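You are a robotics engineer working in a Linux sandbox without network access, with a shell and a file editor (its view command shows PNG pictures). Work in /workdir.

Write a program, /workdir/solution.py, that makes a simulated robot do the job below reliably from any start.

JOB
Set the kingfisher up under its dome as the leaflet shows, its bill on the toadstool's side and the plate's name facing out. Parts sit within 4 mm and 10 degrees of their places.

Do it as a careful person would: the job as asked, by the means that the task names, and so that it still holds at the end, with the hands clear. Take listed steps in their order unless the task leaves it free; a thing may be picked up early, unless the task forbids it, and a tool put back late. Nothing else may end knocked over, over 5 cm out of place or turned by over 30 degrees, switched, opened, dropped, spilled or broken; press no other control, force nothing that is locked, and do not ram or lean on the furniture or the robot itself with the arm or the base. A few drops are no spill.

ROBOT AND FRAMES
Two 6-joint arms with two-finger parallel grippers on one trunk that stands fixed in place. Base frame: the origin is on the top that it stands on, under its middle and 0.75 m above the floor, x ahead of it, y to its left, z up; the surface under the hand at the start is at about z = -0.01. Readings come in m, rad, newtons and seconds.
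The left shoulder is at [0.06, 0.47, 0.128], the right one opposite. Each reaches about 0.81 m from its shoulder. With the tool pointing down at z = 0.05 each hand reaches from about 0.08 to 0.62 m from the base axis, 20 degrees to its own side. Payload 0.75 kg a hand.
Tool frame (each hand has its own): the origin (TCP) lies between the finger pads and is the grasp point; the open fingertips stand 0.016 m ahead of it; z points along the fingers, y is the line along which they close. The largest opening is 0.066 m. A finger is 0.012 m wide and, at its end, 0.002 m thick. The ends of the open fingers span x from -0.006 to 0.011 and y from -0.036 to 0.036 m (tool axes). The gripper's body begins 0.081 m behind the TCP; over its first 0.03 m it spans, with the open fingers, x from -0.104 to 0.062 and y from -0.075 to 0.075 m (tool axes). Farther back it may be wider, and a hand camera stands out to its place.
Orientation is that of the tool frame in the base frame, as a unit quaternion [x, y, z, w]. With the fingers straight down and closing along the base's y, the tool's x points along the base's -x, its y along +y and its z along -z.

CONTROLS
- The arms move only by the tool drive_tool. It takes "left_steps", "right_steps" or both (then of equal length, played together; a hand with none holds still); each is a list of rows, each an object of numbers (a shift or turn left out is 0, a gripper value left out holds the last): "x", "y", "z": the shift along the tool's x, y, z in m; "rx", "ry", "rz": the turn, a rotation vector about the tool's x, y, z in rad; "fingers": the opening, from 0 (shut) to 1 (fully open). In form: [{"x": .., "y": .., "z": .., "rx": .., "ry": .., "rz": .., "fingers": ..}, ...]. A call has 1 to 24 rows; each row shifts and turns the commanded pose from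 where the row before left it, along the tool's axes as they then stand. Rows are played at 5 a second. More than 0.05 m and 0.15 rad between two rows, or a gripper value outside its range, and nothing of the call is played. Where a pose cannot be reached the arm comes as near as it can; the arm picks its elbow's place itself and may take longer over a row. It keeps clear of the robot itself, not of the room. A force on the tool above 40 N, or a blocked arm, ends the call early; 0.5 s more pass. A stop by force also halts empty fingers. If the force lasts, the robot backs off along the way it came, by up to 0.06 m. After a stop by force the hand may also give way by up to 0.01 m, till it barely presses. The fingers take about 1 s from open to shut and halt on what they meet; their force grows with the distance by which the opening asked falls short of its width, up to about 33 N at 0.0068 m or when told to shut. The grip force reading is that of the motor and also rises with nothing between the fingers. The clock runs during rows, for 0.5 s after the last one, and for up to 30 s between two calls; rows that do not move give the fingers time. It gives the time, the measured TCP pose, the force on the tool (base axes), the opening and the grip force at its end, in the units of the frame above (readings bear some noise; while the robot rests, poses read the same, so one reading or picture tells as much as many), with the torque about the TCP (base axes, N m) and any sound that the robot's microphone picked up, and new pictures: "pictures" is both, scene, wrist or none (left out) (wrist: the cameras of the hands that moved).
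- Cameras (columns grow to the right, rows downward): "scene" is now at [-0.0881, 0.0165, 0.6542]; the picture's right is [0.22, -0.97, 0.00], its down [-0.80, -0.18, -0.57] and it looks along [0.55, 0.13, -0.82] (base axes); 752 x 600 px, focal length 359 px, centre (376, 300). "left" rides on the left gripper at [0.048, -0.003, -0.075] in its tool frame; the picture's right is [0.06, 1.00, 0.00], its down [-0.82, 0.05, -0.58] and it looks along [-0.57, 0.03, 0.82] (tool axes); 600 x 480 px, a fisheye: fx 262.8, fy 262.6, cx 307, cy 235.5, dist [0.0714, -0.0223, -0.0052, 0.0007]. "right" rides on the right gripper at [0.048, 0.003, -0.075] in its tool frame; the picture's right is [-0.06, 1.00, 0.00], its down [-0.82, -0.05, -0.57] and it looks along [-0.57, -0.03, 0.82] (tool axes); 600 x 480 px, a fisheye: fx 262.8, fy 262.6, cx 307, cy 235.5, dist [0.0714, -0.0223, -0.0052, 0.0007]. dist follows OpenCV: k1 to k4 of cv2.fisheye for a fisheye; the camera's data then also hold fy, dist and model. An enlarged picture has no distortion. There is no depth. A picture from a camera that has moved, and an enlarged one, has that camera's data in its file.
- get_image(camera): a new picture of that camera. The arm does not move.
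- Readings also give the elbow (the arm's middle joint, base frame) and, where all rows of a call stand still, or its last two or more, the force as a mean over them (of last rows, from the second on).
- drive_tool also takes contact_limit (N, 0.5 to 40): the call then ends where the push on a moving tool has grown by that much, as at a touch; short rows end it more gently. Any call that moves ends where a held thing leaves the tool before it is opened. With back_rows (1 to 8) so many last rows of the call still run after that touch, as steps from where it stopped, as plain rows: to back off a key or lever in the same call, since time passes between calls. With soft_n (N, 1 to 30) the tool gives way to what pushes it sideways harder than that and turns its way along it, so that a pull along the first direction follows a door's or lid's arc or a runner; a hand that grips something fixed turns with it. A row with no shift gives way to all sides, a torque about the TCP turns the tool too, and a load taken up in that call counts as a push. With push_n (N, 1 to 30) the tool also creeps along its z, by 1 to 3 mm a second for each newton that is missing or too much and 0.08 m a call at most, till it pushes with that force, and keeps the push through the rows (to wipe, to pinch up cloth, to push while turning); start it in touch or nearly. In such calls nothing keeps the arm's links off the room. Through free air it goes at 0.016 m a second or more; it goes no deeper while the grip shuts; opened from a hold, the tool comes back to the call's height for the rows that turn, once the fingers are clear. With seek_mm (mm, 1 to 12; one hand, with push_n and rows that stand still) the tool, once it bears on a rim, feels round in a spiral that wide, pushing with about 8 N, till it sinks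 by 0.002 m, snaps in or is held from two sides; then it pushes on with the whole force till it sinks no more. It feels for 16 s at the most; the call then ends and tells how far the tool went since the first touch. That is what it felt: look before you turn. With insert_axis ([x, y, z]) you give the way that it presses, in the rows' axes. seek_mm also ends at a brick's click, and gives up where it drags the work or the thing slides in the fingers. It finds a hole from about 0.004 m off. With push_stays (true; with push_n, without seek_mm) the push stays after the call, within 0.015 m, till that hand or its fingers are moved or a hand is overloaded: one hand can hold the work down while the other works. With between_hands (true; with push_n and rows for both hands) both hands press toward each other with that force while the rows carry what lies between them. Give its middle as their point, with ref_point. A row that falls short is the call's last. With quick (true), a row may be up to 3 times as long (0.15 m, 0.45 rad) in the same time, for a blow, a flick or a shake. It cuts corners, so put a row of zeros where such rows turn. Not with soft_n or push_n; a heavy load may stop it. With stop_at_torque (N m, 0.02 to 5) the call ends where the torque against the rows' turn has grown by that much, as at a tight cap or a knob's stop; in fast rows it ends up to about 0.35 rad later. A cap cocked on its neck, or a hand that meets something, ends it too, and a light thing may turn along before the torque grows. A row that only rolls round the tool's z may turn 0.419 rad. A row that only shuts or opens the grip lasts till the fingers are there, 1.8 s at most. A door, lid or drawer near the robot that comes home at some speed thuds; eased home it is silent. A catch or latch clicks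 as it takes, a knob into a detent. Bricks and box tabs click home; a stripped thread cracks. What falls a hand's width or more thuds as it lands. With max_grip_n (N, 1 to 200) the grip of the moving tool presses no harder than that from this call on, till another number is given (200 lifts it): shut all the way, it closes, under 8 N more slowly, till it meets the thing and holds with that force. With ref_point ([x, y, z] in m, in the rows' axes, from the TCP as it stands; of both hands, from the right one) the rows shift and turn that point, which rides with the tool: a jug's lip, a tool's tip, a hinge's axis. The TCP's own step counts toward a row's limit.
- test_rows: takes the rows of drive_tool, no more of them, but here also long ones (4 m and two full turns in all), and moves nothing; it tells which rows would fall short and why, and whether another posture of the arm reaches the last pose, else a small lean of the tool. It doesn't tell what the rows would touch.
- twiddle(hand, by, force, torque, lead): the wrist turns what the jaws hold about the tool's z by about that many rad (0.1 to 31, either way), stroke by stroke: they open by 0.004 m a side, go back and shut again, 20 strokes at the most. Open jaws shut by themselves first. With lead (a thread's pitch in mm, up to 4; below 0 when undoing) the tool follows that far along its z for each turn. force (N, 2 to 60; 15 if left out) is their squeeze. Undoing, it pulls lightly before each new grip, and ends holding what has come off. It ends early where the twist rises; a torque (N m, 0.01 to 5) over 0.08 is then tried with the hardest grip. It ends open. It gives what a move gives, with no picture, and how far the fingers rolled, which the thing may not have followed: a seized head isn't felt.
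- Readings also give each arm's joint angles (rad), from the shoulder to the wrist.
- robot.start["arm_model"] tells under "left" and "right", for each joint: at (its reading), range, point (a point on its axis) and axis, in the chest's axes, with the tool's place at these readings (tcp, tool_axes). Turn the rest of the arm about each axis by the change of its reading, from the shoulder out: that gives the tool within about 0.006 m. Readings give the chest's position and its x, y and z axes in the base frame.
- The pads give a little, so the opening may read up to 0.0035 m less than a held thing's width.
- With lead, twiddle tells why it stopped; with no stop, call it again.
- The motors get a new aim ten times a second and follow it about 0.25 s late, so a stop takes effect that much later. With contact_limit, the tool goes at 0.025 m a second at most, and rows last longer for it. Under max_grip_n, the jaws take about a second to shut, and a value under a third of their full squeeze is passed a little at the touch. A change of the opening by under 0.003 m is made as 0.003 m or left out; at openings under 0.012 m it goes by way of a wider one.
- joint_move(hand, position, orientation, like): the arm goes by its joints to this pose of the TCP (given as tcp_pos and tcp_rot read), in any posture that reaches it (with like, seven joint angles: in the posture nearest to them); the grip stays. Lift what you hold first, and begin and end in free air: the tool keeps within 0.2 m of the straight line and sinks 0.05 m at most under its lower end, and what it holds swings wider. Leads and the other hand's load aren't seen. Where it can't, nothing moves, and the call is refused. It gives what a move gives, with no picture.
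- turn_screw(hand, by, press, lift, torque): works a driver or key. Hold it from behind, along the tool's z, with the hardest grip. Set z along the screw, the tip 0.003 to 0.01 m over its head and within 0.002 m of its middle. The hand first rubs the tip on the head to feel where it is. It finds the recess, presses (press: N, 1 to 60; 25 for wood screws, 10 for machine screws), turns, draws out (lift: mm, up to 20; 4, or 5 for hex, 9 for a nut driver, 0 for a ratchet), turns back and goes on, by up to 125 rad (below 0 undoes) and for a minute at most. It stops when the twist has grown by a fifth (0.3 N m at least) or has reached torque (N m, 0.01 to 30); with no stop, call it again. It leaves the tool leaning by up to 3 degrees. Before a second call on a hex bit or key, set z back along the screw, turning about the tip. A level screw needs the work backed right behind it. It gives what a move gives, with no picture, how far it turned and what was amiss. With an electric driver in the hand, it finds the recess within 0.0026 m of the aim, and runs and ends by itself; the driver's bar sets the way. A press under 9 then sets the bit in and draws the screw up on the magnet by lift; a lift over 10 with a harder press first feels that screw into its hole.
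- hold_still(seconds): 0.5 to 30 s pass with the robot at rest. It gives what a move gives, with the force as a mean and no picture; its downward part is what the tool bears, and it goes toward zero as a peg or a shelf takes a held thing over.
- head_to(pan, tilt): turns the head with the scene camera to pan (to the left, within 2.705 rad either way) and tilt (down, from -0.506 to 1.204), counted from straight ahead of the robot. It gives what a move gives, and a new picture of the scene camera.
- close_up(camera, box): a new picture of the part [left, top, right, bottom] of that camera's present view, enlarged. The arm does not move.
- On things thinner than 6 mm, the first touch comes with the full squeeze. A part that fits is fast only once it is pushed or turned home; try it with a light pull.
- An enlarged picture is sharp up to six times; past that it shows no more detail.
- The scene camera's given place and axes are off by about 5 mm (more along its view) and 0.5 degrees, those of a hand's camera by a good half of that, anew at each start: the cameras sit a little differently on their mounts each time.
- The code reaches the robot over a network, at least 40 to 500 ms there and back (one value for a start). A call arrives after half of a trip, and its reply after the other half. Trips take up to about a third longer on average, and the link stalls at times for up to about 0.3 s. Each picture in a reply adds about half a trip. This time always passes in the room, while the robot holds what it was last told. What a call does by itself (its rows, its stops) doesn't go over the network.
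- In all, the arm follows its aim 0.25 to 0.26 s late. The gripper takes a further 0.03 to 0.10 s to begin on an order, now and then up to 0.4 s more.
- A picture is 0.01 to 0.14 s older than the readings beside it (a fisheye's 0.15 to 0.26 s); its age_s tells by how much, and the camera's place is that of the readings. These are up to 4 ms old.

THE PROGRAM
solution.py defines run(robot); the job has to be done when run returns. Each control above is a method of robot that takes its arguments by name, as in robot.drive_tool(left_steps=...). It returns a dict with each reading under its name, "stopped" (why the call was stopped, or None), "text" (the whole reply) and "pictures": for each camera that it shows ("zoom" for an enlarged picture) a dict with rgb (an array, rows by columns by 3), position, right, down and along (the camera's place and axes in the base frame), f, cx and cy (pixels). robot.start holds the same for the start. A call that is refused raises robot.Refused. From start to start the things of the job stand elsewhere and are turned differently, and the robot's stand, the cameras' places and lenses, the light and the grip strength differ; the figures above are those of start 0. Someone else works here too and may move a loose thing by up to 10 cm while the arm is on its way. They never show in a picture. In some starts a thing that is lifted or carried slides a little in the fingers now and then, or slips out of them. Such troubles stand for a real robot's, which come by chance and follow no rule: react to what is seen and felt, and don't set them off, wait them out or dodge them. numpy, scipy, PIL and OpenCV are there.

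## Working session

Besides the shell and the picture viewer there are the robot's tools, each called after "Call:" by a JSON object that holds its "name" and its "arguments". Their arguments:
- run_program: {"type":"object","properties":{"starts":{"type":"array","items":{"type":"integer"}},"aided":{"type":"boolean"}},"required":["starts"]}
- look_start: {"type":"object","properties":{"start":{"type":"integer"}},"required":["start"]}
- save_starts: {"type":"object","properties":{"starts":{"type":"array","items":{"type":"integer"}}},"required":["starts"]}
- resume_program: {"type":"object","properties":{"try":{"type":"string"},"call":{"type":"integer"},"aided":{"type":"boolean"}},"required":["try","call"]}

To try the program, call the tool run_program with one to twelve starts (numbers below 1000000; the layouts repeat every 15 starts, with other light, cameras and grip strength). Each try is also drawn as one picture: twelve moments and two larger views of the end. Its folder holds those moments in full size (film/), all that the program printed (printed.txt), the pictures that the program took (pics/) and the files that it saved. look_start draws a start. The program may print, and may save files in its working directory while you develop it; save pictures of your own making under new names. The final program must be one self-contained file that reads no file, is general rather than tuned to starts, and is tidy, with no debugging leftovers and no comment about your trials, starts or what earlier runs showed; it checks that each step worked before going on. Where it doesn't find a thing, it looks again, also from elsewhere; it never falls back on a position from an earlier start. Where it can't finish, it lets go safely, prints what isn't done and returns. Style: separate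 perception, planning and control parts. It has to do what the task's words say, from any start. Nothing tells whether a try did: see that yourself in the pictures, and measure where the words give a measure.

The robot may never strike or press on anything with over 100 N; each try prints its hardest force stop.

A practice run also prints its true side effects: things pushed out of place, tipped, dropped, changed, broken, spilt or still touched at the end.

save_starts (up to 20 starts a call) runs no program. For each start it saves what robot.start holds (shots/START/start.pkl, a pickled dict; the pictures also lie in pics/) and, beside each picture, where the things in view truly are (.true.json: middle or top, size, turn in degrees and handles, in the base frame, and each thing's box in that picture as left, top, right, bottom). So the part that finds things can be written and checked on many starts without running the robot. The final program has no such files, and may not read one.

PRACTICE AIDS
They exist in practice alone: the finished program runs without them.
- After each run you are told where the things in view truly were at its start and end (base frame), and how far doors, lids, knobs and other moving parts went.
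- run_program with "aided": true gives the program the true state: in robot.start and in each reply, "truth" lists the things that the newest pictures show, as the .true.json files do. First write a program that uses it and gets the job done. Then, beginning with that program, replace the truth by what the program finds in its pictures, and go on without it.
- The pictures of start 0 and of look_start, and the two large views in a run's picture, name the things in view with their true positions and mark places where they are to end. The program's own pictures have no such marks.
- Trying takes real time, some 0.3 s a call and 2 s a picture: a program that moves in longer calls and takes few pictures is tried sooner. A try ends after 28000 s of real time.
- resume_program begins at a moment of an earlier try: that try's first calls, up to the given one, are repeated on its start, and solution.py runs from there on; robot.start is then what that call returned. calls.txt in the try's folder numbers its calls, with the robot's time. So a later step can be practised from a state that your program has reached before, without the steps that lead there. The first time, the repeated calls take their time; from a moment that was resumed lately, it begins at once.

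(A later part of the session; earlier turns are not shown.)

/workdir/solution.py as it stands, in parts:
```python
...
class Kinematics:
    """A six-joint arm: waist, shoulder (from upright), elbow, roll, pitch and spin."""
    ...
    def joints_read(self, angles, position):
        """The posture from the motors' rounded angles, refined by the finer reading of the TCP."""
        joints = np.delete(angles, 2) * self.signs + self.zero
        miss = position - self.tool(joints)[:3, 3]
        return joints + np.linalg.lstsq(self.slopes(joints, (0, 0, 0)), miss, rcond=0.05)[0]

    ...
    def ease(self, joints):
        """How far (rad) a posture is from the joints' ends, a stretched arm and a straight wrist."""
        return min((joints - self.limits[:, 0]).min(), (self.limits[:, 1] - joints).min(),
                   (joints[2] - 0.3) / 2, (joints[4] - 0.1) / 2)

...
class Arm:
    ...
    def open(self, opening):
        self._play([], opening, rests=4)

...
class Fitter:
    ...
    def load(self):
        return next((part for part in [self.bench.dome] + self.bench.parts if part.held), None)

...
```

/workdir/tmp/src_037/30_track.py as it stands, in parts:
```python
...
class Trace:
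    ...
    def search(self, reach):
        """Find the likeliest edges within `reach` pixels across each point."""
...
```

```bash
cd /workdir; cat src/50_chain.py src/55_plan.py; ls runs/037_start90 runs/037_start90/*/
```

```text
# ----------------------------------------------------------------------------
# Planning: the arm's kinematics
# ----------------------------------------------------------------------------

class Kinematics:
    """A six-joint arm: waist, shoulder (from upright), elbow, roll, pitch and spin."""

    def __init__(self, model, chest):
        points = np.array(model["point"]) + chest
        self.shoulder = points[1]
        upper, fore = points[3] - points[1], points[5] - points[3]
        self.upper, self.fore = length(upper), length(fore)
        self.hand = length(np.array(model["tcp"]) + chest - points[5])
        crank = model["at"][3] - np.arccos(unit(upper) @ unit(fore))
        mirror = np.sign(model["axis"][0][2])
        self.signs = np.array([mirror, 1, 1, mirror, 1, mirror])
        self.zero = np.array([0, crank, -crank, 0, 0, 0])
        self.limits = np.delete(model["range"], 2, 0) + self.zero[:, None]

    def links(self, joints):
        """The poses of the upper arm, the forearm and the tool, each with z along the link."""
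        upper = upright(self.shoulder, joints[0]) @ pose_of(turn=(0, joints[1], 0))
        fore = upper @ pose_of(UP * self.upper, (0, joints[2], 0))
        wrist = fore @ pose_of(UP * self.fore, Rotation.from_euler("ZYZ", joints[3:]).as_rotvec())
        return upper, fore, wrist @ pose_of(UP * self.hand)

    def tool(self, joints):
        return self.links(joints)[2]

    def slopes(self, joints, point):
        """How a point of the tool frame moves with each joint."""
        moved = np.array([apply(self.tool(joints + 1e-4 * axis), point) for axis in np.eye(6)])
        return (moved - apply(self.tool(joints), point)).T / 1e-4

    def joints_read(self, angles, position):
        """The posture from the motors' rounded angles, refined by the finer reading of the TCP."""
        joints = np.delete(angles, 2) * self.signs + self.zero
        miss = position - self.tool(joints)[:3, 3]
        return joints + np.linalg.lstsq(self.slopes(joints, (0, 0, 0)), miss, rcond=0.05)[0]

    def joints(self, tool):
        """The elbow-up, wrist-down posture for a pose; out of reach the arm is stretched toward it."""
        x, y, z = tool[:3, 3] - self.hand * tool[:3, 2] - self.shoulder
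        cosine = (x * x + y * y + z * z - self.upper ** 2 - self.fore ** 2) / (2 * self.upper * self.fore)
        elbow = np.arccos(np.clip(cosine, -1, 1))
        shoulder = np.arctan2(np.hypot(x, y), z) - np.arctan2(self.fore * np.sin(elbow),
                                                              self.upper + self.fore * np.cos(elbow))
        waist = np.arctan2(y, x)
        wrist = Rotation.from_euler("ZY", [waist, shoulder + elbow]).as_matrix().T @ tool[:3, :3]
        return np.array([waist, shoulder, elbow, np.arctan2(wrist[1, 2], wrist[0, 2]),
                         np.arccos(np.clip(wrist[2, 2], -1, 1)), np.arctan2(wrist[2, 1], -wrist[2, 0])])

    def ease(self, joints):
        """How far (rad) a posture is from the joints' ends, a stretched arm and a straight wrist."""
        return min((joints - self.limits[:, 0]).min(), (self.limits[:, 1] - joints).min(),
                   (joints[2] - 0.3) / 2, (joints[4] - 0.1) / 2)

    def clipped(self, joints):
        """The nearest posture that keeps off the joints' ends."""
        return np.clip(joints, self.limits[:, 0] + 0.02, self.limits[:, 1] - 0.02)

    def between(self, start, end, stride):
        """Postures after `start` up to `end`, about a stride of the tool apart."""
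        tools = [self.tool(joints) for joints in np.linspace(start, end, 7)]
        longest = max(extent(difference(after, before)) for before, after in zip(tools, tools[1:]))
        return list(np.linspace(start, end, int(6 * longest / stride) + 2)[1:])


# ----------------------------------------------------------------------------
# Planning: the steps, the grips and the ways between them
# ----------------------------------------------------------------------------

HOVER = 60 * MM
ABOVE_ALL = 300 * MM
COST_OF_LAYING_DOWN = 2.5


def grasp(point, heading, tilt):
    """The tool with its pads at a point (mm), fingers leaning by `tilt` toward a heading (degrees)."""
    return (upright(np.array(point) * MM, heading * DEG) @ pose_of(turn=(0, np.pi - tilt * DEG, 0))
            @ pose_of(-PAD))


def levelled(tool):
    """The tool rolled about its pads till they close level, if they nearly do."""
    turn = tool[2, 1] * np.cross(UP, tool[:3, 1]) * (abs(tool[2, 1]) < 0.17)
    return nudged(tool @ pose_of(PAD), turn=turn) @ pose_of(-PAD)


@dataclass
class Grip:
    """The ways to take a part, best tilt first; its width there and the play to let go with (mm); the squeeze (N).

    Headings and tilts count from an axis that leans by `lean` (degrees) about the part's y.
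    """

    point: tuple
    headings: tuple
    tilts: tuple
    width: float
    force: float
    play: float = 12
    lean: float = 0

    def opening(self, play):
        return min((self.width + play) * MM, FULL_OPENING)

    def holds(self):
        """The tool's poses in the frame of a standing part, each with a cost."""
        return [(0.03 * rank, grasp(self.point, heading, tilt))
                for rank, tilt in enumerate(self.tilts) for heading in self.headings]

    def holds_from_above(self, body):
        """The same for a body that lies anyhow: the fingers close about level, and their tips stay off the ground."""
        holds, axis = [], body.pose @ pose_of(np.array(self.point) * MM, (0, self.lean * DEG, 0))
        headings = np.unique(np.round(np.add.outer(self.headings, (0, 180)) % 360, 3))
        for heading, tilt in itertools.product(headings, range(-176, 180, 8)):
            tool = axis @ grasp((0, 0, 0), heading, tilt)
            slope = abs(tool[2, 1])
            if tool[2, 2] < -0.55 and slope < (0.14 if body.shape.lathed else 0.45):
                short = body.bottom + 0.7 * MM - apply(levelled(tool), FINGERTIP)[:, 2].min()
                hold = inverse(body.pose) @ raised(levelled(tool), max(short, 0))
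                holds.append((slope + 0.003 * min(abs(tilt - 24), 40), hold))
        return holds


@dataclass
class Step:
    """A part, its place on its host, how deep it goes in there (m), and the grips on it."""

    part: Body
    host: Body
    seat: np.ndarray
    peg: float
    grips: tuple

    def is_done(self):
        off = inverse(self.host.pose @ self.seat) @ self.part.pose
        angle = lean_of(off) if self.part.shape.lathed else length(difference(off, IDENTITY)[3:])
        return (self.part.rides_on is self.host and off[2, 3] < 2.8 * MM and length(off[:2, 3]) < 3.6 * MM
                and angle < 9 * DEG)

    def choices(self):
        """The step with the part turned each way that it may be, and with a cost; a strayed one may go to its block."""
        part = self.part
        spins = [upright((0, 0, 0), spin * DEG) for spin in range(0, 360, 15 if part.shape.lathed else 180)]
        any_way = part.shape.lathed or (part.shape.reversible and part.strayed)
        return ([(0, replace(self, seat=self.seat @ spin)) for spin in (spins if any_way else spins[:1])]
                + [(0.6, replace(self, host=part.stock, seat=part.homes[part.stock] @ spin))
                   for spin in spins if part.strayed])


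def leaflet_steps(bench):
    """The steps in the leaflet's order. A grip without tilts serves only for a fallen part."""
    def step(part, host, place, level, peg, *grips):
        return Step(part, host, pose_of(np.array([*place, level]) * MM), peg * MM, grips)

    all_round, plinth = tuple(range(0, 360, 15)), bench.plinth
    between_ridges = tuple((np.arange(14) + 0.5) * 360 / 14)
    by_the_bark = Grip((0, 0, 21), between_ridges, (18, 28, -18, 8, -28, 38, -38, -8), 28.6, 25)
    by_the_spike = Grip((0, 0, 80), all_round, (25, 35, 15), 12.2, 15)
    by_the_stalk = [Grip((0, 0, height), all_round, (), 4, 15, play=10) for height in (54, 25)]
    by_the_cap = Grip((0, 0, 20), all_round, (30, 20, 40, 10), 22.7, 20)
    by_the_head = Grip((-21, 0, 56.5), (0,), (20, 28, 10, 0, -10), 22, 22, play=9)
    by_back_and_breast = Grip((-4, 0, 33), (90,), (), 33, 25, play=22, lean=-40)
    by_the_ends = Grip((0, 0, 11), (90,), (30, 20, 10, 0), 45.1, 20)
    by_the_faces = Grip((0, 0, 10), (0,), (), 3, 20)
    by_the_knob = Grip((0, 0, KNOB - 7.5), all_round, (-45, -35, -55), 26.6, 200)
    return [step(bench.stump, plinth, MORTISE, 0, 15, by_the_bark),
            step(bench.bulrushes[0], plinth, RUSH_HOLES[1], 0, 15, by_the_spike, *by_the_stalk),
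            step(bench.bulrushes[1], plinth, RUSH_HOLES[0], 0, 15, by_the_spike, *by_the_stalk),
            step(bench.toadstool, plinth, TOADSTOOL_HOLE, 0, 15, by_the_cap),
            step(bench.bird, bench.stump, (0, 0), STUMP_HEIGHT, 14, by_the_head, by_back_and_breast),
            step(bench.plate, plinth, SLOT, RIM_LEVEL, 9, by_the_ends, by_the_faces),
            step(bench.dome, plinth, (0, 0), RIM_LEVEL, 7, by_the_knob)]


class Planner:
    """Chooses grips and ways that keep the arm at ease and clear of everything."""

    def __init__(self, bench):
        self.bench = bench
        self.costs, self.tried = {}, []

    def grips(self, step):
        """The grips that suit both taking and placing, best first: cost, hand, grip and the hand's pose on the part."""
        self.costs = {}
        options = self._options(step, step.part, step.part.fallen)
        log("costs", np.array([o[0] * 100 for o in options[:30:3]]), level=2)  # DEV
        return options

    def making_room(self, part, hand):
        """A step that slides a part's block a little away from the arm's pedestal, held at its far end."""
        block, foot = part.rides_on, hand.kinematics.shoulder
        others = [thing for thing in self.bench.things() if block not in thing.chain()]

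        def merit(shift):
            room = min(gap(Body(block.name, block.shape, nudged(block.pose, shift)), other) for other in others)
            return min(room, 10 * MM), length(part.pose[:3, 3] + shift - foot)

        half_length, half_width, _ = block.shape.corners.max(0) / MM
        far_end = -np.sign(apply(inverse(block.pose), foot)[0]) * (half_length - 16)
        grip = Grip((far_end, 0, -5), (0, 180), (20, 10, -20, 30), 2 * half_width, 25)
        return Step(block, None, nudged(block.pose, max(ring(28 * MM, 0, 24), key=merit)), 0, (grip,))

    def choose_seat(self, hand, step, grip):
        """The one of a step's choices that suits the part best as it is held, if any does."""
        self.costs = {}
        cost, choice = self._best_seat(hand, step, grip, inverse(step.part.local), hand.joints)
        log("seat", step.part.name, choice.host.name, cost, hand.posture_for(choice.host.pose @ choice.seat @ inverse(step.part.local)) / DEG)  # DEV
        return choice if np.isfinite(cost) else None

    def route(self, hand, goal, opening, load):
        """Postures that lead up, and then across at the least clear height to above the goal, if any do."""
        start, rise, options = hand.pose, [], []
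        least_ease = min(hand.kinematics.ease(hand.joints), 0) - 0.03
        for height in np.arange(min(start[2, 3], goal[2, 3]), 0.46, 0.015):
            first, last = (self._reaching(hand, raised(pose, max(height - pose[2, 3], 0))) for pose in (start, goal))
            rise = rise + [first] if height > start[2, 3] else [first]
            across = [first] + hand.kinematics.between(first, last, 0.025)
            if min(map(hand.kinematics.ease, rise + across)) < least_ease:
                continue
            room = min(self._room(hand, hand.pose_at(posture), opening, load) for posture in across)
            options.append((room, height, rise + [last]))
            if room > 22 * MM:
                break
        room, height, postures = max(options, key=lambda option: option[0] - 0.03 * option[1], default=(0, 0, None))
        log("route", room / MM, height, level=2)  # DEV
        return postures if room > 6 * MM else None

    def sidestep(self, hand, load):
        """A pose beside the present one from which the load can rise past its neighbours."""
        def room(shift):
            return min(self._room(hand, nudged(hand.pose, shift + UP * height), hand.opening, load)
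                       for height in (0.012, 0.03, 0.05))

        shifts = [np.zeros(3), *ring(12 * MM, 0, 8)]
        shift = max(shifts, key=lambda shift: min(room(shift), 8 * MM))
        return nudged(hand.pose, shift + UP * 2 * MM) if shift.any() else None

    def parking_pose(self, hand, tilt=-15):
        """A free pose as far to the hand's own side as may be, where it hides nothing from the scene camera."""
        foot = hand.kinematics.shoulder * (1, 1, 0)
        poses = [upright(foot, np.sign(foot[1]) * heading * DEG) @ grasp((270, 0, ABOVE_ALL / MM), 0, tilt)
                 for heading in range(15, -50, -5)]
        return max(poses, key=lambda pose: min(self._room(hand, pose, FULL_OPENING, None), 28 * MM))

    def resting_pose(self, hand, step):
        """A pose of the hand in which its load touches a free spot of the table, and can be taken up well again.

        A load that stands on its head is tipped so far that it will roll onto its side.
        """
        def merit(pose):
            return min(self._room(hand, raised(pose, 20 * MM), hand.opening, load),
                       hand.kinematics.ease(hand.posture_for(pose)) / 10,
                       *(gap(Body(load.name, load.shape, pose @ load.local), other) for other in others))

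        def is_handy(pose):
            options = self._options(step, Body(load.name, load.shape, pose @ load.local), True)
            return any(cost < 1.8 for cost, *_ in options)

        load, others = step.part, self._obstacles(hand, step.part)
        tipped = hand.pose @ pose_of(turn=(0, -55 * DEG * (load.pose[2, 2] < -0.9), 0))
        corners = apply(tipped @ load.local, load.shape.corners)
        start = nudged(tipped, -np.r_[corners.mean(0)[:2], corners[:, 2].min()])
        spots = [spot for radius in (0.18, 0.26)
                 for spot in ring(radius, self.bench.level, 16, at=self.bench.plinth.pose[:2, 3])]
        poses = sorted((upright(spot, yaw * DEG) @ start for yaw in (0, 45, -45, 90, -90, 135, -135) for spot in spots),
                       key=lambda pose: -round(merit(pose), 3))
        return next((pose for pose in poses[:60] if load.strayed and is_handy(pose)), poses[0])

    @staticmethod
    def _reaching(hand, pose):
        """The posture for a pose, drawn in toward the arm's foot as far as it takes to keep the elbow bent."""
        inward = unit((hand.kinematics.shoulder - pose[:3, 3]) * (1, 1, 0))
        postures = (hand.posture_for(nudged(pose, inward * way)) for way in np.arange(0, 0.3, 0.005))
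        return next((posture for posture in postures if posture[2] > 0.5), hand.posture_for(pose))

    def _options(self, step, body, lying):
        """The grips on a part that stands or lies where the body does, best first; those `tried` before cost more."""
        options = []
        for (order, hand), (rank, grip) in itertools.product(enumerate(self.bench.hands), enumerate(step.grips)):
            for cost, hold in grip.holds_from_above(body) if lying else grip.holds():
                pose = body.pose @ hold
                cost += 0.1 * order + 0.3 * (rank + sum(extent(difference(pose, old)) < 0.03 for old in self.tried))
                cost += self._cost(hand, step, body.pose, hold, grip.opening(grip.play if lying else 20))
                if np.isfinite(cost) and step.host is not None:
                    cost += min(self._best_seat(hand, step, grip, hold, hand.posture_for(pose))[0],
                                COST_OF_LAYING_DOWN + length(pose[:2, 2]) if lying else np.inf)
                if np.isfinite(cost):
                    options.append((cost, hand, grip, hold))
        return sorted(options, key=lambda option: option[0])

    def _best_seat(self, hand, step, grip, hold, coming_from):
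        options = []
        for detour, choice in step.choices():
            place = choice.host.pose @ choice.seat
            travel = abs(hand.posture_for(place @ hold) - coming_from)[3:].sum()
            cost = self._cost(hand, step, place, hold, grip.opening(grip.play))
            options.append((cost + detour + 0.02 * travel, choice))
        return min(options, key=lambda option: option[0])

    def _cost(self, hand, step, place, hold, opening):
        """How awkward it is to work on the part at a place; infinite where it cannot be done."""
        pose = place @ hold
        key = (hand.name, opening, *pose.round(4).ravel())
        if key not in self.costs:
            poses = [pose, backed(pose, HOVER / 2), backed(pose, HOVER), raised(pose, 0.025), raised(pose, 0.06)]
            postures = [hand.posture_for(each) for each in poses + [raised(pose, 0.13)]]
            shares = [min(map(hand.kinematics.ease, postures)) / 0.25, (-pose[2, 2] - 0.35) / 0.2]
            if min(shares) > 0:
                shares.append(min(self._working_room(hand, each, opening, step.part) for each in poses))
            self.costs[key] = np.inf
            if min(shares) > 0 and abs(np.diff(postures, axis=0)).max() < 1.5:
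                self.costs[key] = (sum((1 - min(share, 1)) ** 2 for share in shares)
                                   + self._blindness(hand, pose, place, step.part)
                                   + abs(postures[0][3:]) @ (0.03, 0, 0.01))
        return self.costs[key]

    def _figure(self, hand, pose, opening):
        """The fingers, the hand and the forearm as they would be at a pose."""
        fingers = [Body("finger", finger.shape, pose @ pose_of((0, sign * opening / 2, 0)))
                   for finger, sign in zip(hand.fingers, (1, -1))]
        forearm = hand.kinematics.links(hand.posture_for(pose))[1]
        return fingers + [Body("hand", hand.shape, pose), Body("forearm", hand.links[1].shape, forearm)]

    def _obstacles(self, hand, part):
        bodies = self.bench.things() + self.bench.robot_bodies() + self.bench.trunk
        return [Body(body.name, body.shape, body.pose) for body in bodies
                if body is not part and body not in hand.bodies()]

    def _wall_room(self, body):
        walls = self.bench.walls
        return (walls[:, 2] - body.corners[:, :2] @ walls[:, :2].T).min(initial=1)

    def _room(self, hand, pose, opening, load):
        """The least distance of the arm and its load from anything else."""
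        figure = self._figure(hand, pose, opening)
        if load is not None:
            figure.append(Body(load.name, load.shape, pose @ load.local))
        lowest = min(body.bottom for body in figure)
        return min(lowest - self.bench.level, *map(self._wall_room, figure),
                   *(gap(body, other) for other in self._obstacles(hand, load) for body in figure))

    def _working_room(self, hand, pose, opening, part):
        """The least share of the room that fingers and hand should have while they work on a part."""
        low_things = [host.name for host in (self.bench.plinth, *self.bench.blocks)]
        shares, obstacles = [], self._obstacles(hand, part)
        for body in self._figure(hand, pose, opening):
            wanted_low, wanted = (2 * MM, 8 * MM) if body.name == "finger" else (20 * MM, 22 * MM)
            shares.append((body.bottom - self.bench.level) / wanted_low)
            shares.append(self._wall_room(body) / wanted)
            shares += [gap(body, other) / (wanted_low if other.name in low_things else
                                           26 * MM if other.name == "pedestal" else wanted) for other in obstacles]
        return min(shares)

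    def _blindness(self, hand, pose, place, part):
        """How much of a place the cameras would miss: hidden by other parts or the hand, or out of the picture."""
        dome, camera = part is self.bench.dome, pose @ hand.camera.local
        points = apply(place, ring(66 if dome else 6, 2, 12) * MM)
        screens = [other for other in self.bench.parts if other is not part]
        aside = unit(place[:3, 3] - camera[:3, 3]) @ camera[:3, 2] < np.cos(40 * DEG)
        return (max(hidden_share(camera[:3, 3], points, screens), aside) * (0 if dome else 0.4)
                + hidden_share(self.bench.scene.pose[:3, 3], points, screens + self._figure(hand, pose, 0.02))
                * (0.4 if dome else 0.03))


runs/037_start90:
calls.txt
film
film.png
log.txt
pics
printed.txt
solution.py

runs/037_start90/film/:
00_0s.png
01_0s.png
02_0s.png
03_0s.png
04_0s.png
05_0s.png
06_6s.png
07_6s.png
08_6s.png
09_6s.png
10_8s.png
11_8s.png

runs/037_start90/pics/:
000_left.json
000_left.png
000_right.json
000_right.png
000_scene.json
000_scene.png
001_scene.json
001_scene.png
```

View /workdir/runs/037_start90/film.png

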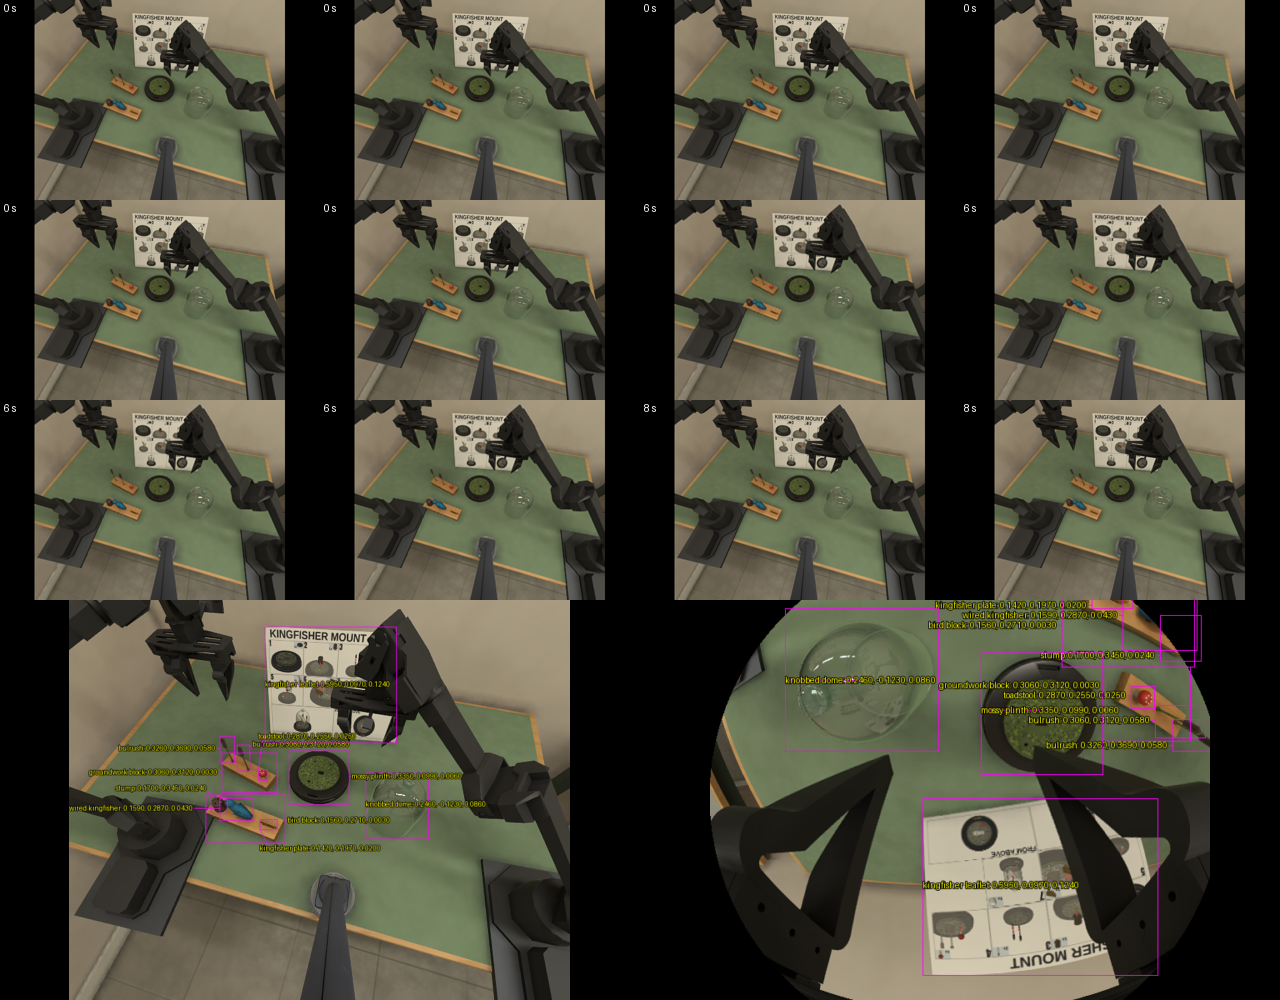

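Call:
{"name": "save_starts", "arguments": {"starts": [90,62]}}

```text
shots/90: start.pkl, pics/000_scene.true.json, pics/000_right.true.json, pics/000_left.true.json
shots/62: start.pkl, pics/000_scene.true.json, pics/000_right.true.json, pics/000_left.true.json
```

```bash
cd /workdir; cat > tmp/t90.py <<'E'
import pickle,sys,numpy as np
sys.path.insert(0,'.')
import solution as S
np.set_printoptions(precision=3,suppress=True,linewidth=150)
import glob
for n in (90,62,0):
    f=f'shots/{n}/start.pkl'
    try: st=pickle.load(open(f,'rb'))
    except Exception as e: print(e); continue
    for h in ('right','left'):
        k=S.Kinematics(st['arm_model'][h],np.array(st['chest position']))
        j=k.joints_read(st[h+'_joint angles'],np.array(st[h+'_tcp_pos']))
        print(n,h,st[h+'_tcp_pos'],st[h+'_tcp_rot'],st[h+'_joint angles'],j,k.ease(j))
    print(k.limits, k.zero, st['arm_model']['right']['range'])
E
python3 tmp/t90.py; grep -n "class Hand" -A95 src/40_eyes.py
```

```text
90 right [0.2909, 0.0088, 0.2015] [0.0, 1.0, -0.021, -0.009] [1.122, 0.922, 0.0, 0.168, 0.0, 2.098, 1.121] [ 1.122  1.09   0.027 -0.     2.072  1.121] -0.1365721065053041
90 left [0.3078, 0.3227, 0.294] [0.0, 1.0, 0.002, -0.004] [0.536, -0.209, 0.0, 1.58, 0.002, 1.78, 0.534] [-0.536 -0.014  1.384 -0.002  1.78  -0.534] 0.41910091727644017
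[[-3.054  3.054]
 [-1.619  1.417]
 [-0.161  2.911]
 [-3.054  3.054]
 [-1.833  2.199]
 [-3.054  3.054]] [ 0.     0.196 -0.196  0.     0.     0.   ] [[-3.05433, 3.05433], [-1.81514, 1.22173], [0.0, 0.0], [0.03491, 3.10669], [-3.05433, 3.05433], [-1.8326, 2.19911], [-3.05433, 3.05433]]
62 right [0.3955, -0.4699, 0.2037] [-0.002, 1.0, -0.001, -0.006] [0.002, -0.068, 0.0, 1.731, -0.002, 1.489, -0.002] [ 0.002  0.128  1.536 -0.002  1.489 -0.002] 0.6179217360886098
62 left [0.2694, 0.321, 0.3411] [0.0, 1.0, 0.003, -0.003] [0.62, -0.265, 0.0, 1.468, -0.002, 1.948, 0.62] [-0.62  -0.069  1.272  0.002  1.948 -0.62 ] 0.2512177553297339
[[-3.054  3.054]
 [-1.619  1.418]
 [-0.161  2.911]
 [-3.054  3.054]
 [-1.833  2.199]
 [-3.054  3.054]] [ 0.     0.196 -0.196  0.     0.     0.   ] [[-3.05433, 3.05433], [-1.81514, 1.22173], [0.0, 0.0], [0.03491, 3.10669], [-3.05433, 3.05433], [-1.8326, 2.19911], [-3.05433, 3.05433]]
0 right [0.3957, -0.4693, 0.204] [-0.002, 1.0, 0.001, -0.005] [0.002, -0.068, 0.0, 1.73, 0.002, 1.491, -0.003] [ 0.001  0.128  1.534  0.002  1.491 -0.003] 0.6170772851162438
0 left [0.3029, 0.3482, 0.3099] [0.001, 1.0, 0.002, -0.004] [0.464, -0.251, 0.0, 1.566, 0.002, 1.836, 0.463] [-0.464 -0.056  1.369 -0.002  1.836 -0.463] 0.3629648948027582
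[[-3.054  3.054]
 [-1.619  1.418]
 [-0.161  2.911]
 [-3.054  3.054]
 [-1.833  2.199]
 [-3.054  3.054]] [ 0.     0.196 -0.196  0.     0.     0.   ] [[-3.05433, 3.05433], [-1.81514, 1.22173], [0.0, 0.0], [0.03491, 3.10669], [-3.05433, 3.05433], [-1.8326, 2.19911], [-3.05433, 3.05433]]
57:class Hand(Body):
58-    """A gripper and its arm. Its pose is the true one: the motors' reading, corrected by sight."""
59-
60-    def __init__(self, robot, side):
61-        self.reading = Body("reading", None)
62-        super().__init__(side, hand_shape(), np.eye(4), self.reading)
63-        self.kinematics = Kinematics(robot.start["arm_model"][side], robot.start["chest position"])
64-        self.fingers = [Body("finger", finger_shape(sign), np.eye(4), self) for sign in (1, -1)]
65-        self.links = [Body("upper arm", link_shape(25, (0, 330)), np.eye(4)),
66-                      Body("forearm", link_shape(32, (-30, 325)), np.eye(4))]
67-        self.angles, self.joints, self.opening = [], np.zeros(6), 0.0
68-        self.leeway = 20 * MM
69-        self.note(robot.start)
70-        self.camera = Camera(robot, side, self)
71-
72-    def note(self, readings):
73-        self.angles = list(readings[self.name + "_joint angles"])
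74-        self.joints = self.kinematics.joints_read(self.angles, readings[self.name + "_tcp_pos"])
75-        self.reading.pose, self.pose = self.kinematics.tool(self.joints), self.pose_at(self.joints)
76-        self.opening = readings[self.name + "_opening"]
77-        for finger, sign in zip(self.fingers, (1, -1)):
78-            finger.local = pose_of((0, sign * self.opening / 2, 0))
79-        for link, pose in zip(self.links, self.kinematics.links(self.joints)):
80-            link.pose = pose
81-
82-    def bodies(self):
83-        return [self] + self.fingers + self.links
84-
85-    def posture_for(self, pose):
86-        """The joint readings at which the hand truly has this pose."""
87-        return self.kinematics.joints(carried(pose, self.pose, self.reading.pose))
88-
89-    def pose_at(self, posture):
90-        return carried(self.kinematics.tool(posture), self.reading.pose, self.pose)
91-
92-    def is_far_from(self, expected):
93-        """Whether sight corrects the pose so much that a thing was rather moved; each doubt widens the leeway."""
94-        far = length((self.pose - expected)[:3, 3]) > self.leeway
95-        self.leeway += 5 * MM * far
96-        return far
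97-
98-    def line_to(self, pose, stride):
99-        """Postures along the straight way to a true pose."""
100-        start, way = self.pose, difference(pose, self.pose)
101-        shares = np.linspace(0, 1, int(extent(way) / stride) + 3)[1:]
102-        return [self.posture_for(nudged(start, way[:3] * share, way[3:] * share)) for share in shares]
103-
104-    def calibrate(self):
105-        """Find how the camera sits on its mount from where it sees the fingers; tell whether it saw them."""
106-        mount = self.camera.local
107-        view = self.camera.view_of(apply(self.pose, np.array([(0, -45, 25), (0, 45, 25), (0, 0, -30)]) * MM))
108-        traces = fit([view], self.fingers, [], [Belief(self.camera, 3, 0.2)], (40, 20, 10, 5, 3))
109-        seen = min(support(traces, finger) for finger in self.fingers) > 0.45
110-        if not seen:
111-            self.camera.local = mount
112-        log("fingers", [round(support(traces, f), 2) for f in self.fingers], self.camera.local[:3, 3] / MM)  # DEV
113-        snap("fingers", [view], traces)  # DEV
114-        return seen
115-
116-
```

Call:
{"name": "save_starts", "arguments": {"starts": [1000,1001,1002,1003,1004,1005,1006,1007,1008,1010,1011,1012,1013,1014,1015,1016,1017,1018,1019,1020]}}

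```text
shots/1000: start.pkl, pics/000_scene.true.json, pics/000_right.true.json, pics/000_left.true.json
shots/1001: start.pkl, pics/000_scene.true.json, pics/000_right.true.json, pics/000_left.true.json
shots/1002: start.pkl, pics/000_scene.true.json, pics/000_right.true.json, pics/000_left.true.json
shots/1003: start.pkl, pics/000_scene.true.json, pics/000_right.true.json, pics/000_left.true.json
shots/1004: start.pkl, pics/000_scene.true.json, pics/000_right.true.json, pics/000_left.true.json
shots/1005: start.pkl, pics/000_scene.true.json, pics/000_right.true.json, pics/000_left.true.json
shots/1006: start.pkl, pics/000_scene.true.json, pics/000_right.true.json, pics/000_left.true.json
shots/1007: start.pkl, pics/000_scene.true.json, pics/000_right.true.json, pics/000_left.true.json
shots/1008: start.pkl, pics/000_scene.true.json, pics/000_right.true.json, pics/000_left.true.json
shots/1010: start.pkl, pics/000_scene.true.json, pics/000_right.true.json, pics/000_left.true.json
shots/1011: start.pkl, pics/000_scene.true.json, pics/000_right.true.json, pics/000_left.true.json
shots/1012: start.pkl, pics/000_scene.true.json, pics/000_right.true.json, pics/000_left.true.json
shots/1013: start.pkl, pics/000_scene.true.json, pics/000_right.true.json, pics/000_left.true.json
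shots/1014: start.pkl, pics/000_scene.true.json, pics/000_right.true.json, pics/000_left.true.json
shots/1015: start.pkl, pics/000_scene.true.json, pics/000_right.true.json, pics/000_left.true.json
shots/1016: start.pkl, pics/000_scene.true.json, pics/000_right.true.json, pics/000_left.true.json
shots/1017: start.pkl, pics/000_scene.true.json, pics/000_right.true.json, pics/000_left.true.json
shots/1018: start.pkl, pics/000_scene.true.json, pics/000_right.true.json, pics/000_left.true.json
shots/1019: start.pkl, pics/000_scene.true.json, pics/000_right.true.json, pics/000_left.true.json
shots/1020: start.pkl, pics/000_scene.true.json, pics/000_right.true.json, pics/000_left.true.json
```

Call:
{"name": "save_starts", "arguments": {"starts": [1021,1022,1023,1025,1026,1027,1028,1029,1030,1031,1032,1033,1034,1035,1036,1037,1038,1040,1041,1042]}}

```text
shots/1021: start.pkl, pics/000_scene.true.json, pics/000_right.true.json, pics/000_left.true.json
shots/1022: start.pkl, pics/000_scene.true.json, pics/000_right.true.json, pics/000_left.true.json
shots/1023: start.pkl, pics/000_scene.true.json, pics/000_right.true.json, pics/000_left.true.json
shots/1025: start.pkl, pics/000_scene.true.json, pics/000_right.true.json, pics/000_left.true.json
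shots/1026: start.pkl, pics/000_scene.true.json, pics/000_right.true.json, pics/000_left.true.json
shots/1027: start.pkl, pics/000_scene.true.json, pics/000_right.true.json, pics/000_left.true.json
shots/1028: start.pkl, pics/000_scene.true.json, pics/000_right.true.json, pics/000_left.true.json
shots/1029: start.pkl, pics/000_scene.true.json, pics/000_right.true.json, pics/000_left.true.json
shots/1030: start.pkl, pics/000_scene.true.json, pics/000_right.true.json, pics/000_left.true.json
shots/1031: start.pkl, pics/000_scene.true.json, pics/000_right.true.json, pics/000_left.true.json
shots/1032: start.pkl, pics/000_scene.true.json, pics/000_right.true.json, pics/000_left.true.json
shots/1033: start.pkl, pics/000_scene.true.json, pics/000_right.true.json, pics/000_left.true.json
shots/1034: start.pkl, pics/000_scene.true.json, pics/000_right.true.json, pics/000_left.true.json
shots/1035: start.pkl, pics/000_scene.true.json, pics/000_right.true.json, pics/000_left.true.json
shots/1036: start.pkl, pics/000_scene.true.json, pics/000_right.true.json, pics/000_left.true.json
shots/1037: start.pkl, pics/000_scene.true.json, pics/000_right.true.json, pics/000_left.true.json
shots/1038: start.pkl, pics/000_scene.true.json, pics/000_right.true.json, pics/000_left.true.json
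shots/1040: start.pkl, pics/000_scene.true.json, pics/000_right.true.json, pics/000_left.true.json
shots/1041: start.pkl, pics/000_scene.true.json, pics/000_right.true.json, pics/000_left.true.json
shots/1042: start.pkl, pics/000_scene.true.json, pics/000_right.true.json, pics/000_left.true.json
```

Call:
{"name": "save_starts", "arguments": {"starts": [1050,1065,1080,1095,1110,1125,1140,1155,1170,1185,1043,1044,1045,1046,1047,1048,1049,1051,1052,1053]}}

```text
shots/1050: start.pkl, pics/000_scene.true.json, pics/000_right.true.json, pics/000_left.true.json
shots/1065: start.pkl, pics/000_scene.true.json, pics/000_right.true.json, pics/000_left.true.json
shots/1080: start.pkl, pics/000_scene.true.json, pics/000_right.true.json, pics/000_left.true.json
shots/1095: start.pkl, pics/000_scene.true.json, pics/000_right.true.json, pics/000_left.true.json
shots/1110: start.pkl, pics/000_scene.true.json, pics/000_right.true.json, pics/000_left.true.json
shots/1125: start.pkl, pics/000_scene.true.json, pics/000_right.true.json, pics/000_left.true.json
shots/1140: start.pkl, pics/000_scene.true.json, pics/000_right.true.json, pics/000_left.true.json
shots/1155: start.pkl, pics/000_scene.true.json, pics/000_right.true.json, pics/000_left.true.json
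shots/1170: start.pkl, pics/000_scene.true.json, pics/000_right.true.json, pics/000_left.true.json
shots/1185: start.pkl, pics/000_scene.true.json, pics/000_right.true.json, pics/000_left.true.json
shots/1043: start.pkl, pics/000_scene.true.json, pics/000_right.true.json, pics/000_left.true.json
shots/1044: start.pkl, pics/000_scene.true.json, pics/000_right.true.json, pics/000_left.true.json
shots/1045: start.pkl, pics/000_scene.true.json, pics/000_right.true.json, pics/000_left.true.json
shots/1046: start.pkl, pics/000_scene.true.json, pics/000_right.true.json, pics/000_left.true.json
shots/1047: start.pkl, pics/000_scene.true.json, pics/000_right.true.json, pics/000_left.true.json
shots/1048: start.pkl, pics/000_scene.true.json, pics/000_right.true.json, pics/000_left.true.json
shots/1049: start.pkl, pics/000_scene.true.json, pics/000_right.true.json, pics/000_left.true.json
shots/1051: start.pkl, pics/000_scene.true.json, pics/000_right.true.json, pics/000_left.true.json
shots/1052: start.pkl, pics/000_scene.true.json, pics/000_right.true.json, pics/000_left.true.json
shots/1053: start.pkl, pics/000_scene.true.json, pics/000_right.true.json, pics/000_left.true.json
```

```bash
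cd /workdir; cat > tmp/t91.py <<'E'
import json,glob,re,numpy as np,collections
seen={}
for d in glob.glob('runs/*_start*')+glob.glob('shots/*'):
    m=re.search(r'(?:start|shots/)(\d+)$',d)
    if not m: continue
    n=int(m.group(1))
    try:
        r=json.load(open(d+'/pics/000_right.json')); l=json.load(open(d+'/pics/000_left.json'))
    except Exception: continue
    seen.setdefault(n,(np.array(r['position']),np.array(l['position']),np.array(r['along']),np.array(l['along'])))
print(len(seen))
R=np.array([v[0] for v in seen.values()]);L=np.array([v[1] for v in seen.values()])
print('left',L.min(0),L.max(0)); med=np.median(R,0)
for n,v in sorted(seen.items()):
    if np.linalg.norm(v[0]-med)>0.04: print(n,n%15,v[0].round(2),v[1].round(2),v[2].round(2))
print(np.array([v[3] for v in seen.values()]).min(0),np.array([v[3] for v in seen.values()]).max(0))
E
python3 tmp/t91.py
```

```text
196
left [0.1978 0.2999 0.3162] [0.3617 0.4845 0.4305]
8 8 [ 0.21 -0.42  0.25] [0.31 0.45 0.33] [ 0.88  0.04 -0.47]
23 8 [ 0.22 -0.42  0.25] [0.27 0.46 0.43] [ 0.88  0.04 -0.47]
38 8 [ 0.22 -0.42  0.37] [0.3  0.43 0.35] [ 0.89  0.04 -0.46]
39 9 [0.24 0.01 0.29] [0.28 0.39 0.34] [ 0.57 -0.05 -0.82]
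51 6 [0.24 0.   0.3 ] [0.24 0.36 0.34] [ 0.57 -0.05 -0.82]
53 8 [ 0.21 -0.42  0.25] [0.28 0.4  0.34] [ 0.88  0.04 -0.47]
68 8 [ 0.22 -0.42  0.37] [0.28 0.4  0.4 ] [ 0.88  0.04 -0.46]
76 1 [0.24 0.01 0.3 ] [0.31 0.37 0.32] [ 0.57 -0.04 -0.82]
83 8 [ 0.21 -0.42  0.25] [0.2  0.34 0.42] [ 0.88  0.04 -0.47]
90 0 [0.25 0.01 0.28] [0.26 0.32 0.37] [ 0.56 -0.07 -0.83]
98 8 [ 0.21 -0.42  0.25] [0.26 0.46 0.36] [ 0.88  0.04 -0.47]
104 14 [0.24 0.   0.3 ] [0.29 0.37 0.35] [ 0.57 -0.05 -0.82]
113 8 [ 0.21 -0.42  0.25] [0.33 0.43 0.35] [ 0.88  0.04 -0.47]
114 9 [0.24 0.   0.3 ] [0.28 0.42 0.41] [ 0.57 -0.04 -0.82]
120 0 [0.24 0.01 0.3 ] [0.27 0.48 0.36] [ 0.57 -0.04 -0.82]
124 4 [0.24 0.01 0.29] [0.3  0.46 0.33] [ 0.57 -0.04 -0.82]
127 7 [0.24 0.01 0.3 ] [0.29 0.35 0.38] [ 0.57 -0.04 -0.82]
128 8 [ 0.21 -0.42  0.25] [0.32 0.46 0.34] [ 0.88  0.04 -0.47]
143 8 [ 0.21 -0.42  0.25] [0.28 0.47 0.34] [ 0.88  0.04 -0.47]
158 8 [ 0.22 -0.42  0.37] [0.23 0.38 0.35] [ 0.88  0.04 -0.46]
173 8 [ 0.22 -0.42  0.37] [0.28 0.47 0.38] [ 0.89  0.04 -0.46]
1001 11 [0.24 0.   0.3 ] [0.25 0.44 0.41] [ 0.57 -0.04 -0.82]
1007 2 [0.24 0.   0.3 ] [0.3  0.38 0.37] [ 0.57 -0.05 -0.82]
1013 8 [ 0.21 -0.42  0.25] [0.25 0.33 0.4 ] [ 0.88  0.04 -0.47]
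1014 9 [0.24 0.01 0.29] [0.27 0.35 0.33] [ 0.57 -0.04 -0.82]
1020 0 [0.24 0.01 0.3 ] [0.28 0.37 0.37] [ 0.57 -0.05 -0.82]
1027 7 [0.24 0.   0.3 ] [0.32 0.43 0.35] [ 0.57 -0.04 -0.82]
1028 8 [ 0.21 -0.42  0.25] [0.26 0.34 0.41] [ 0.88  0.04 -0.47]
1029 9 [0.24 0.   0.29] [0.32 0.38 0.35] [ 0.57 -0.05 -0.82]
1033 13 [0.24 0.01 0.29] [0.28 0.33 0.35] [ 0.57 -0.04 -0.82]
1043 8 [ 0.21 -0.42  0.25] [0.25 0.39 0.41] [ 0.88  0.04 -0.47]
[ 0.5632  0.0305 -0.8255] [ 0.5719  0.0426 -0.8195]
```

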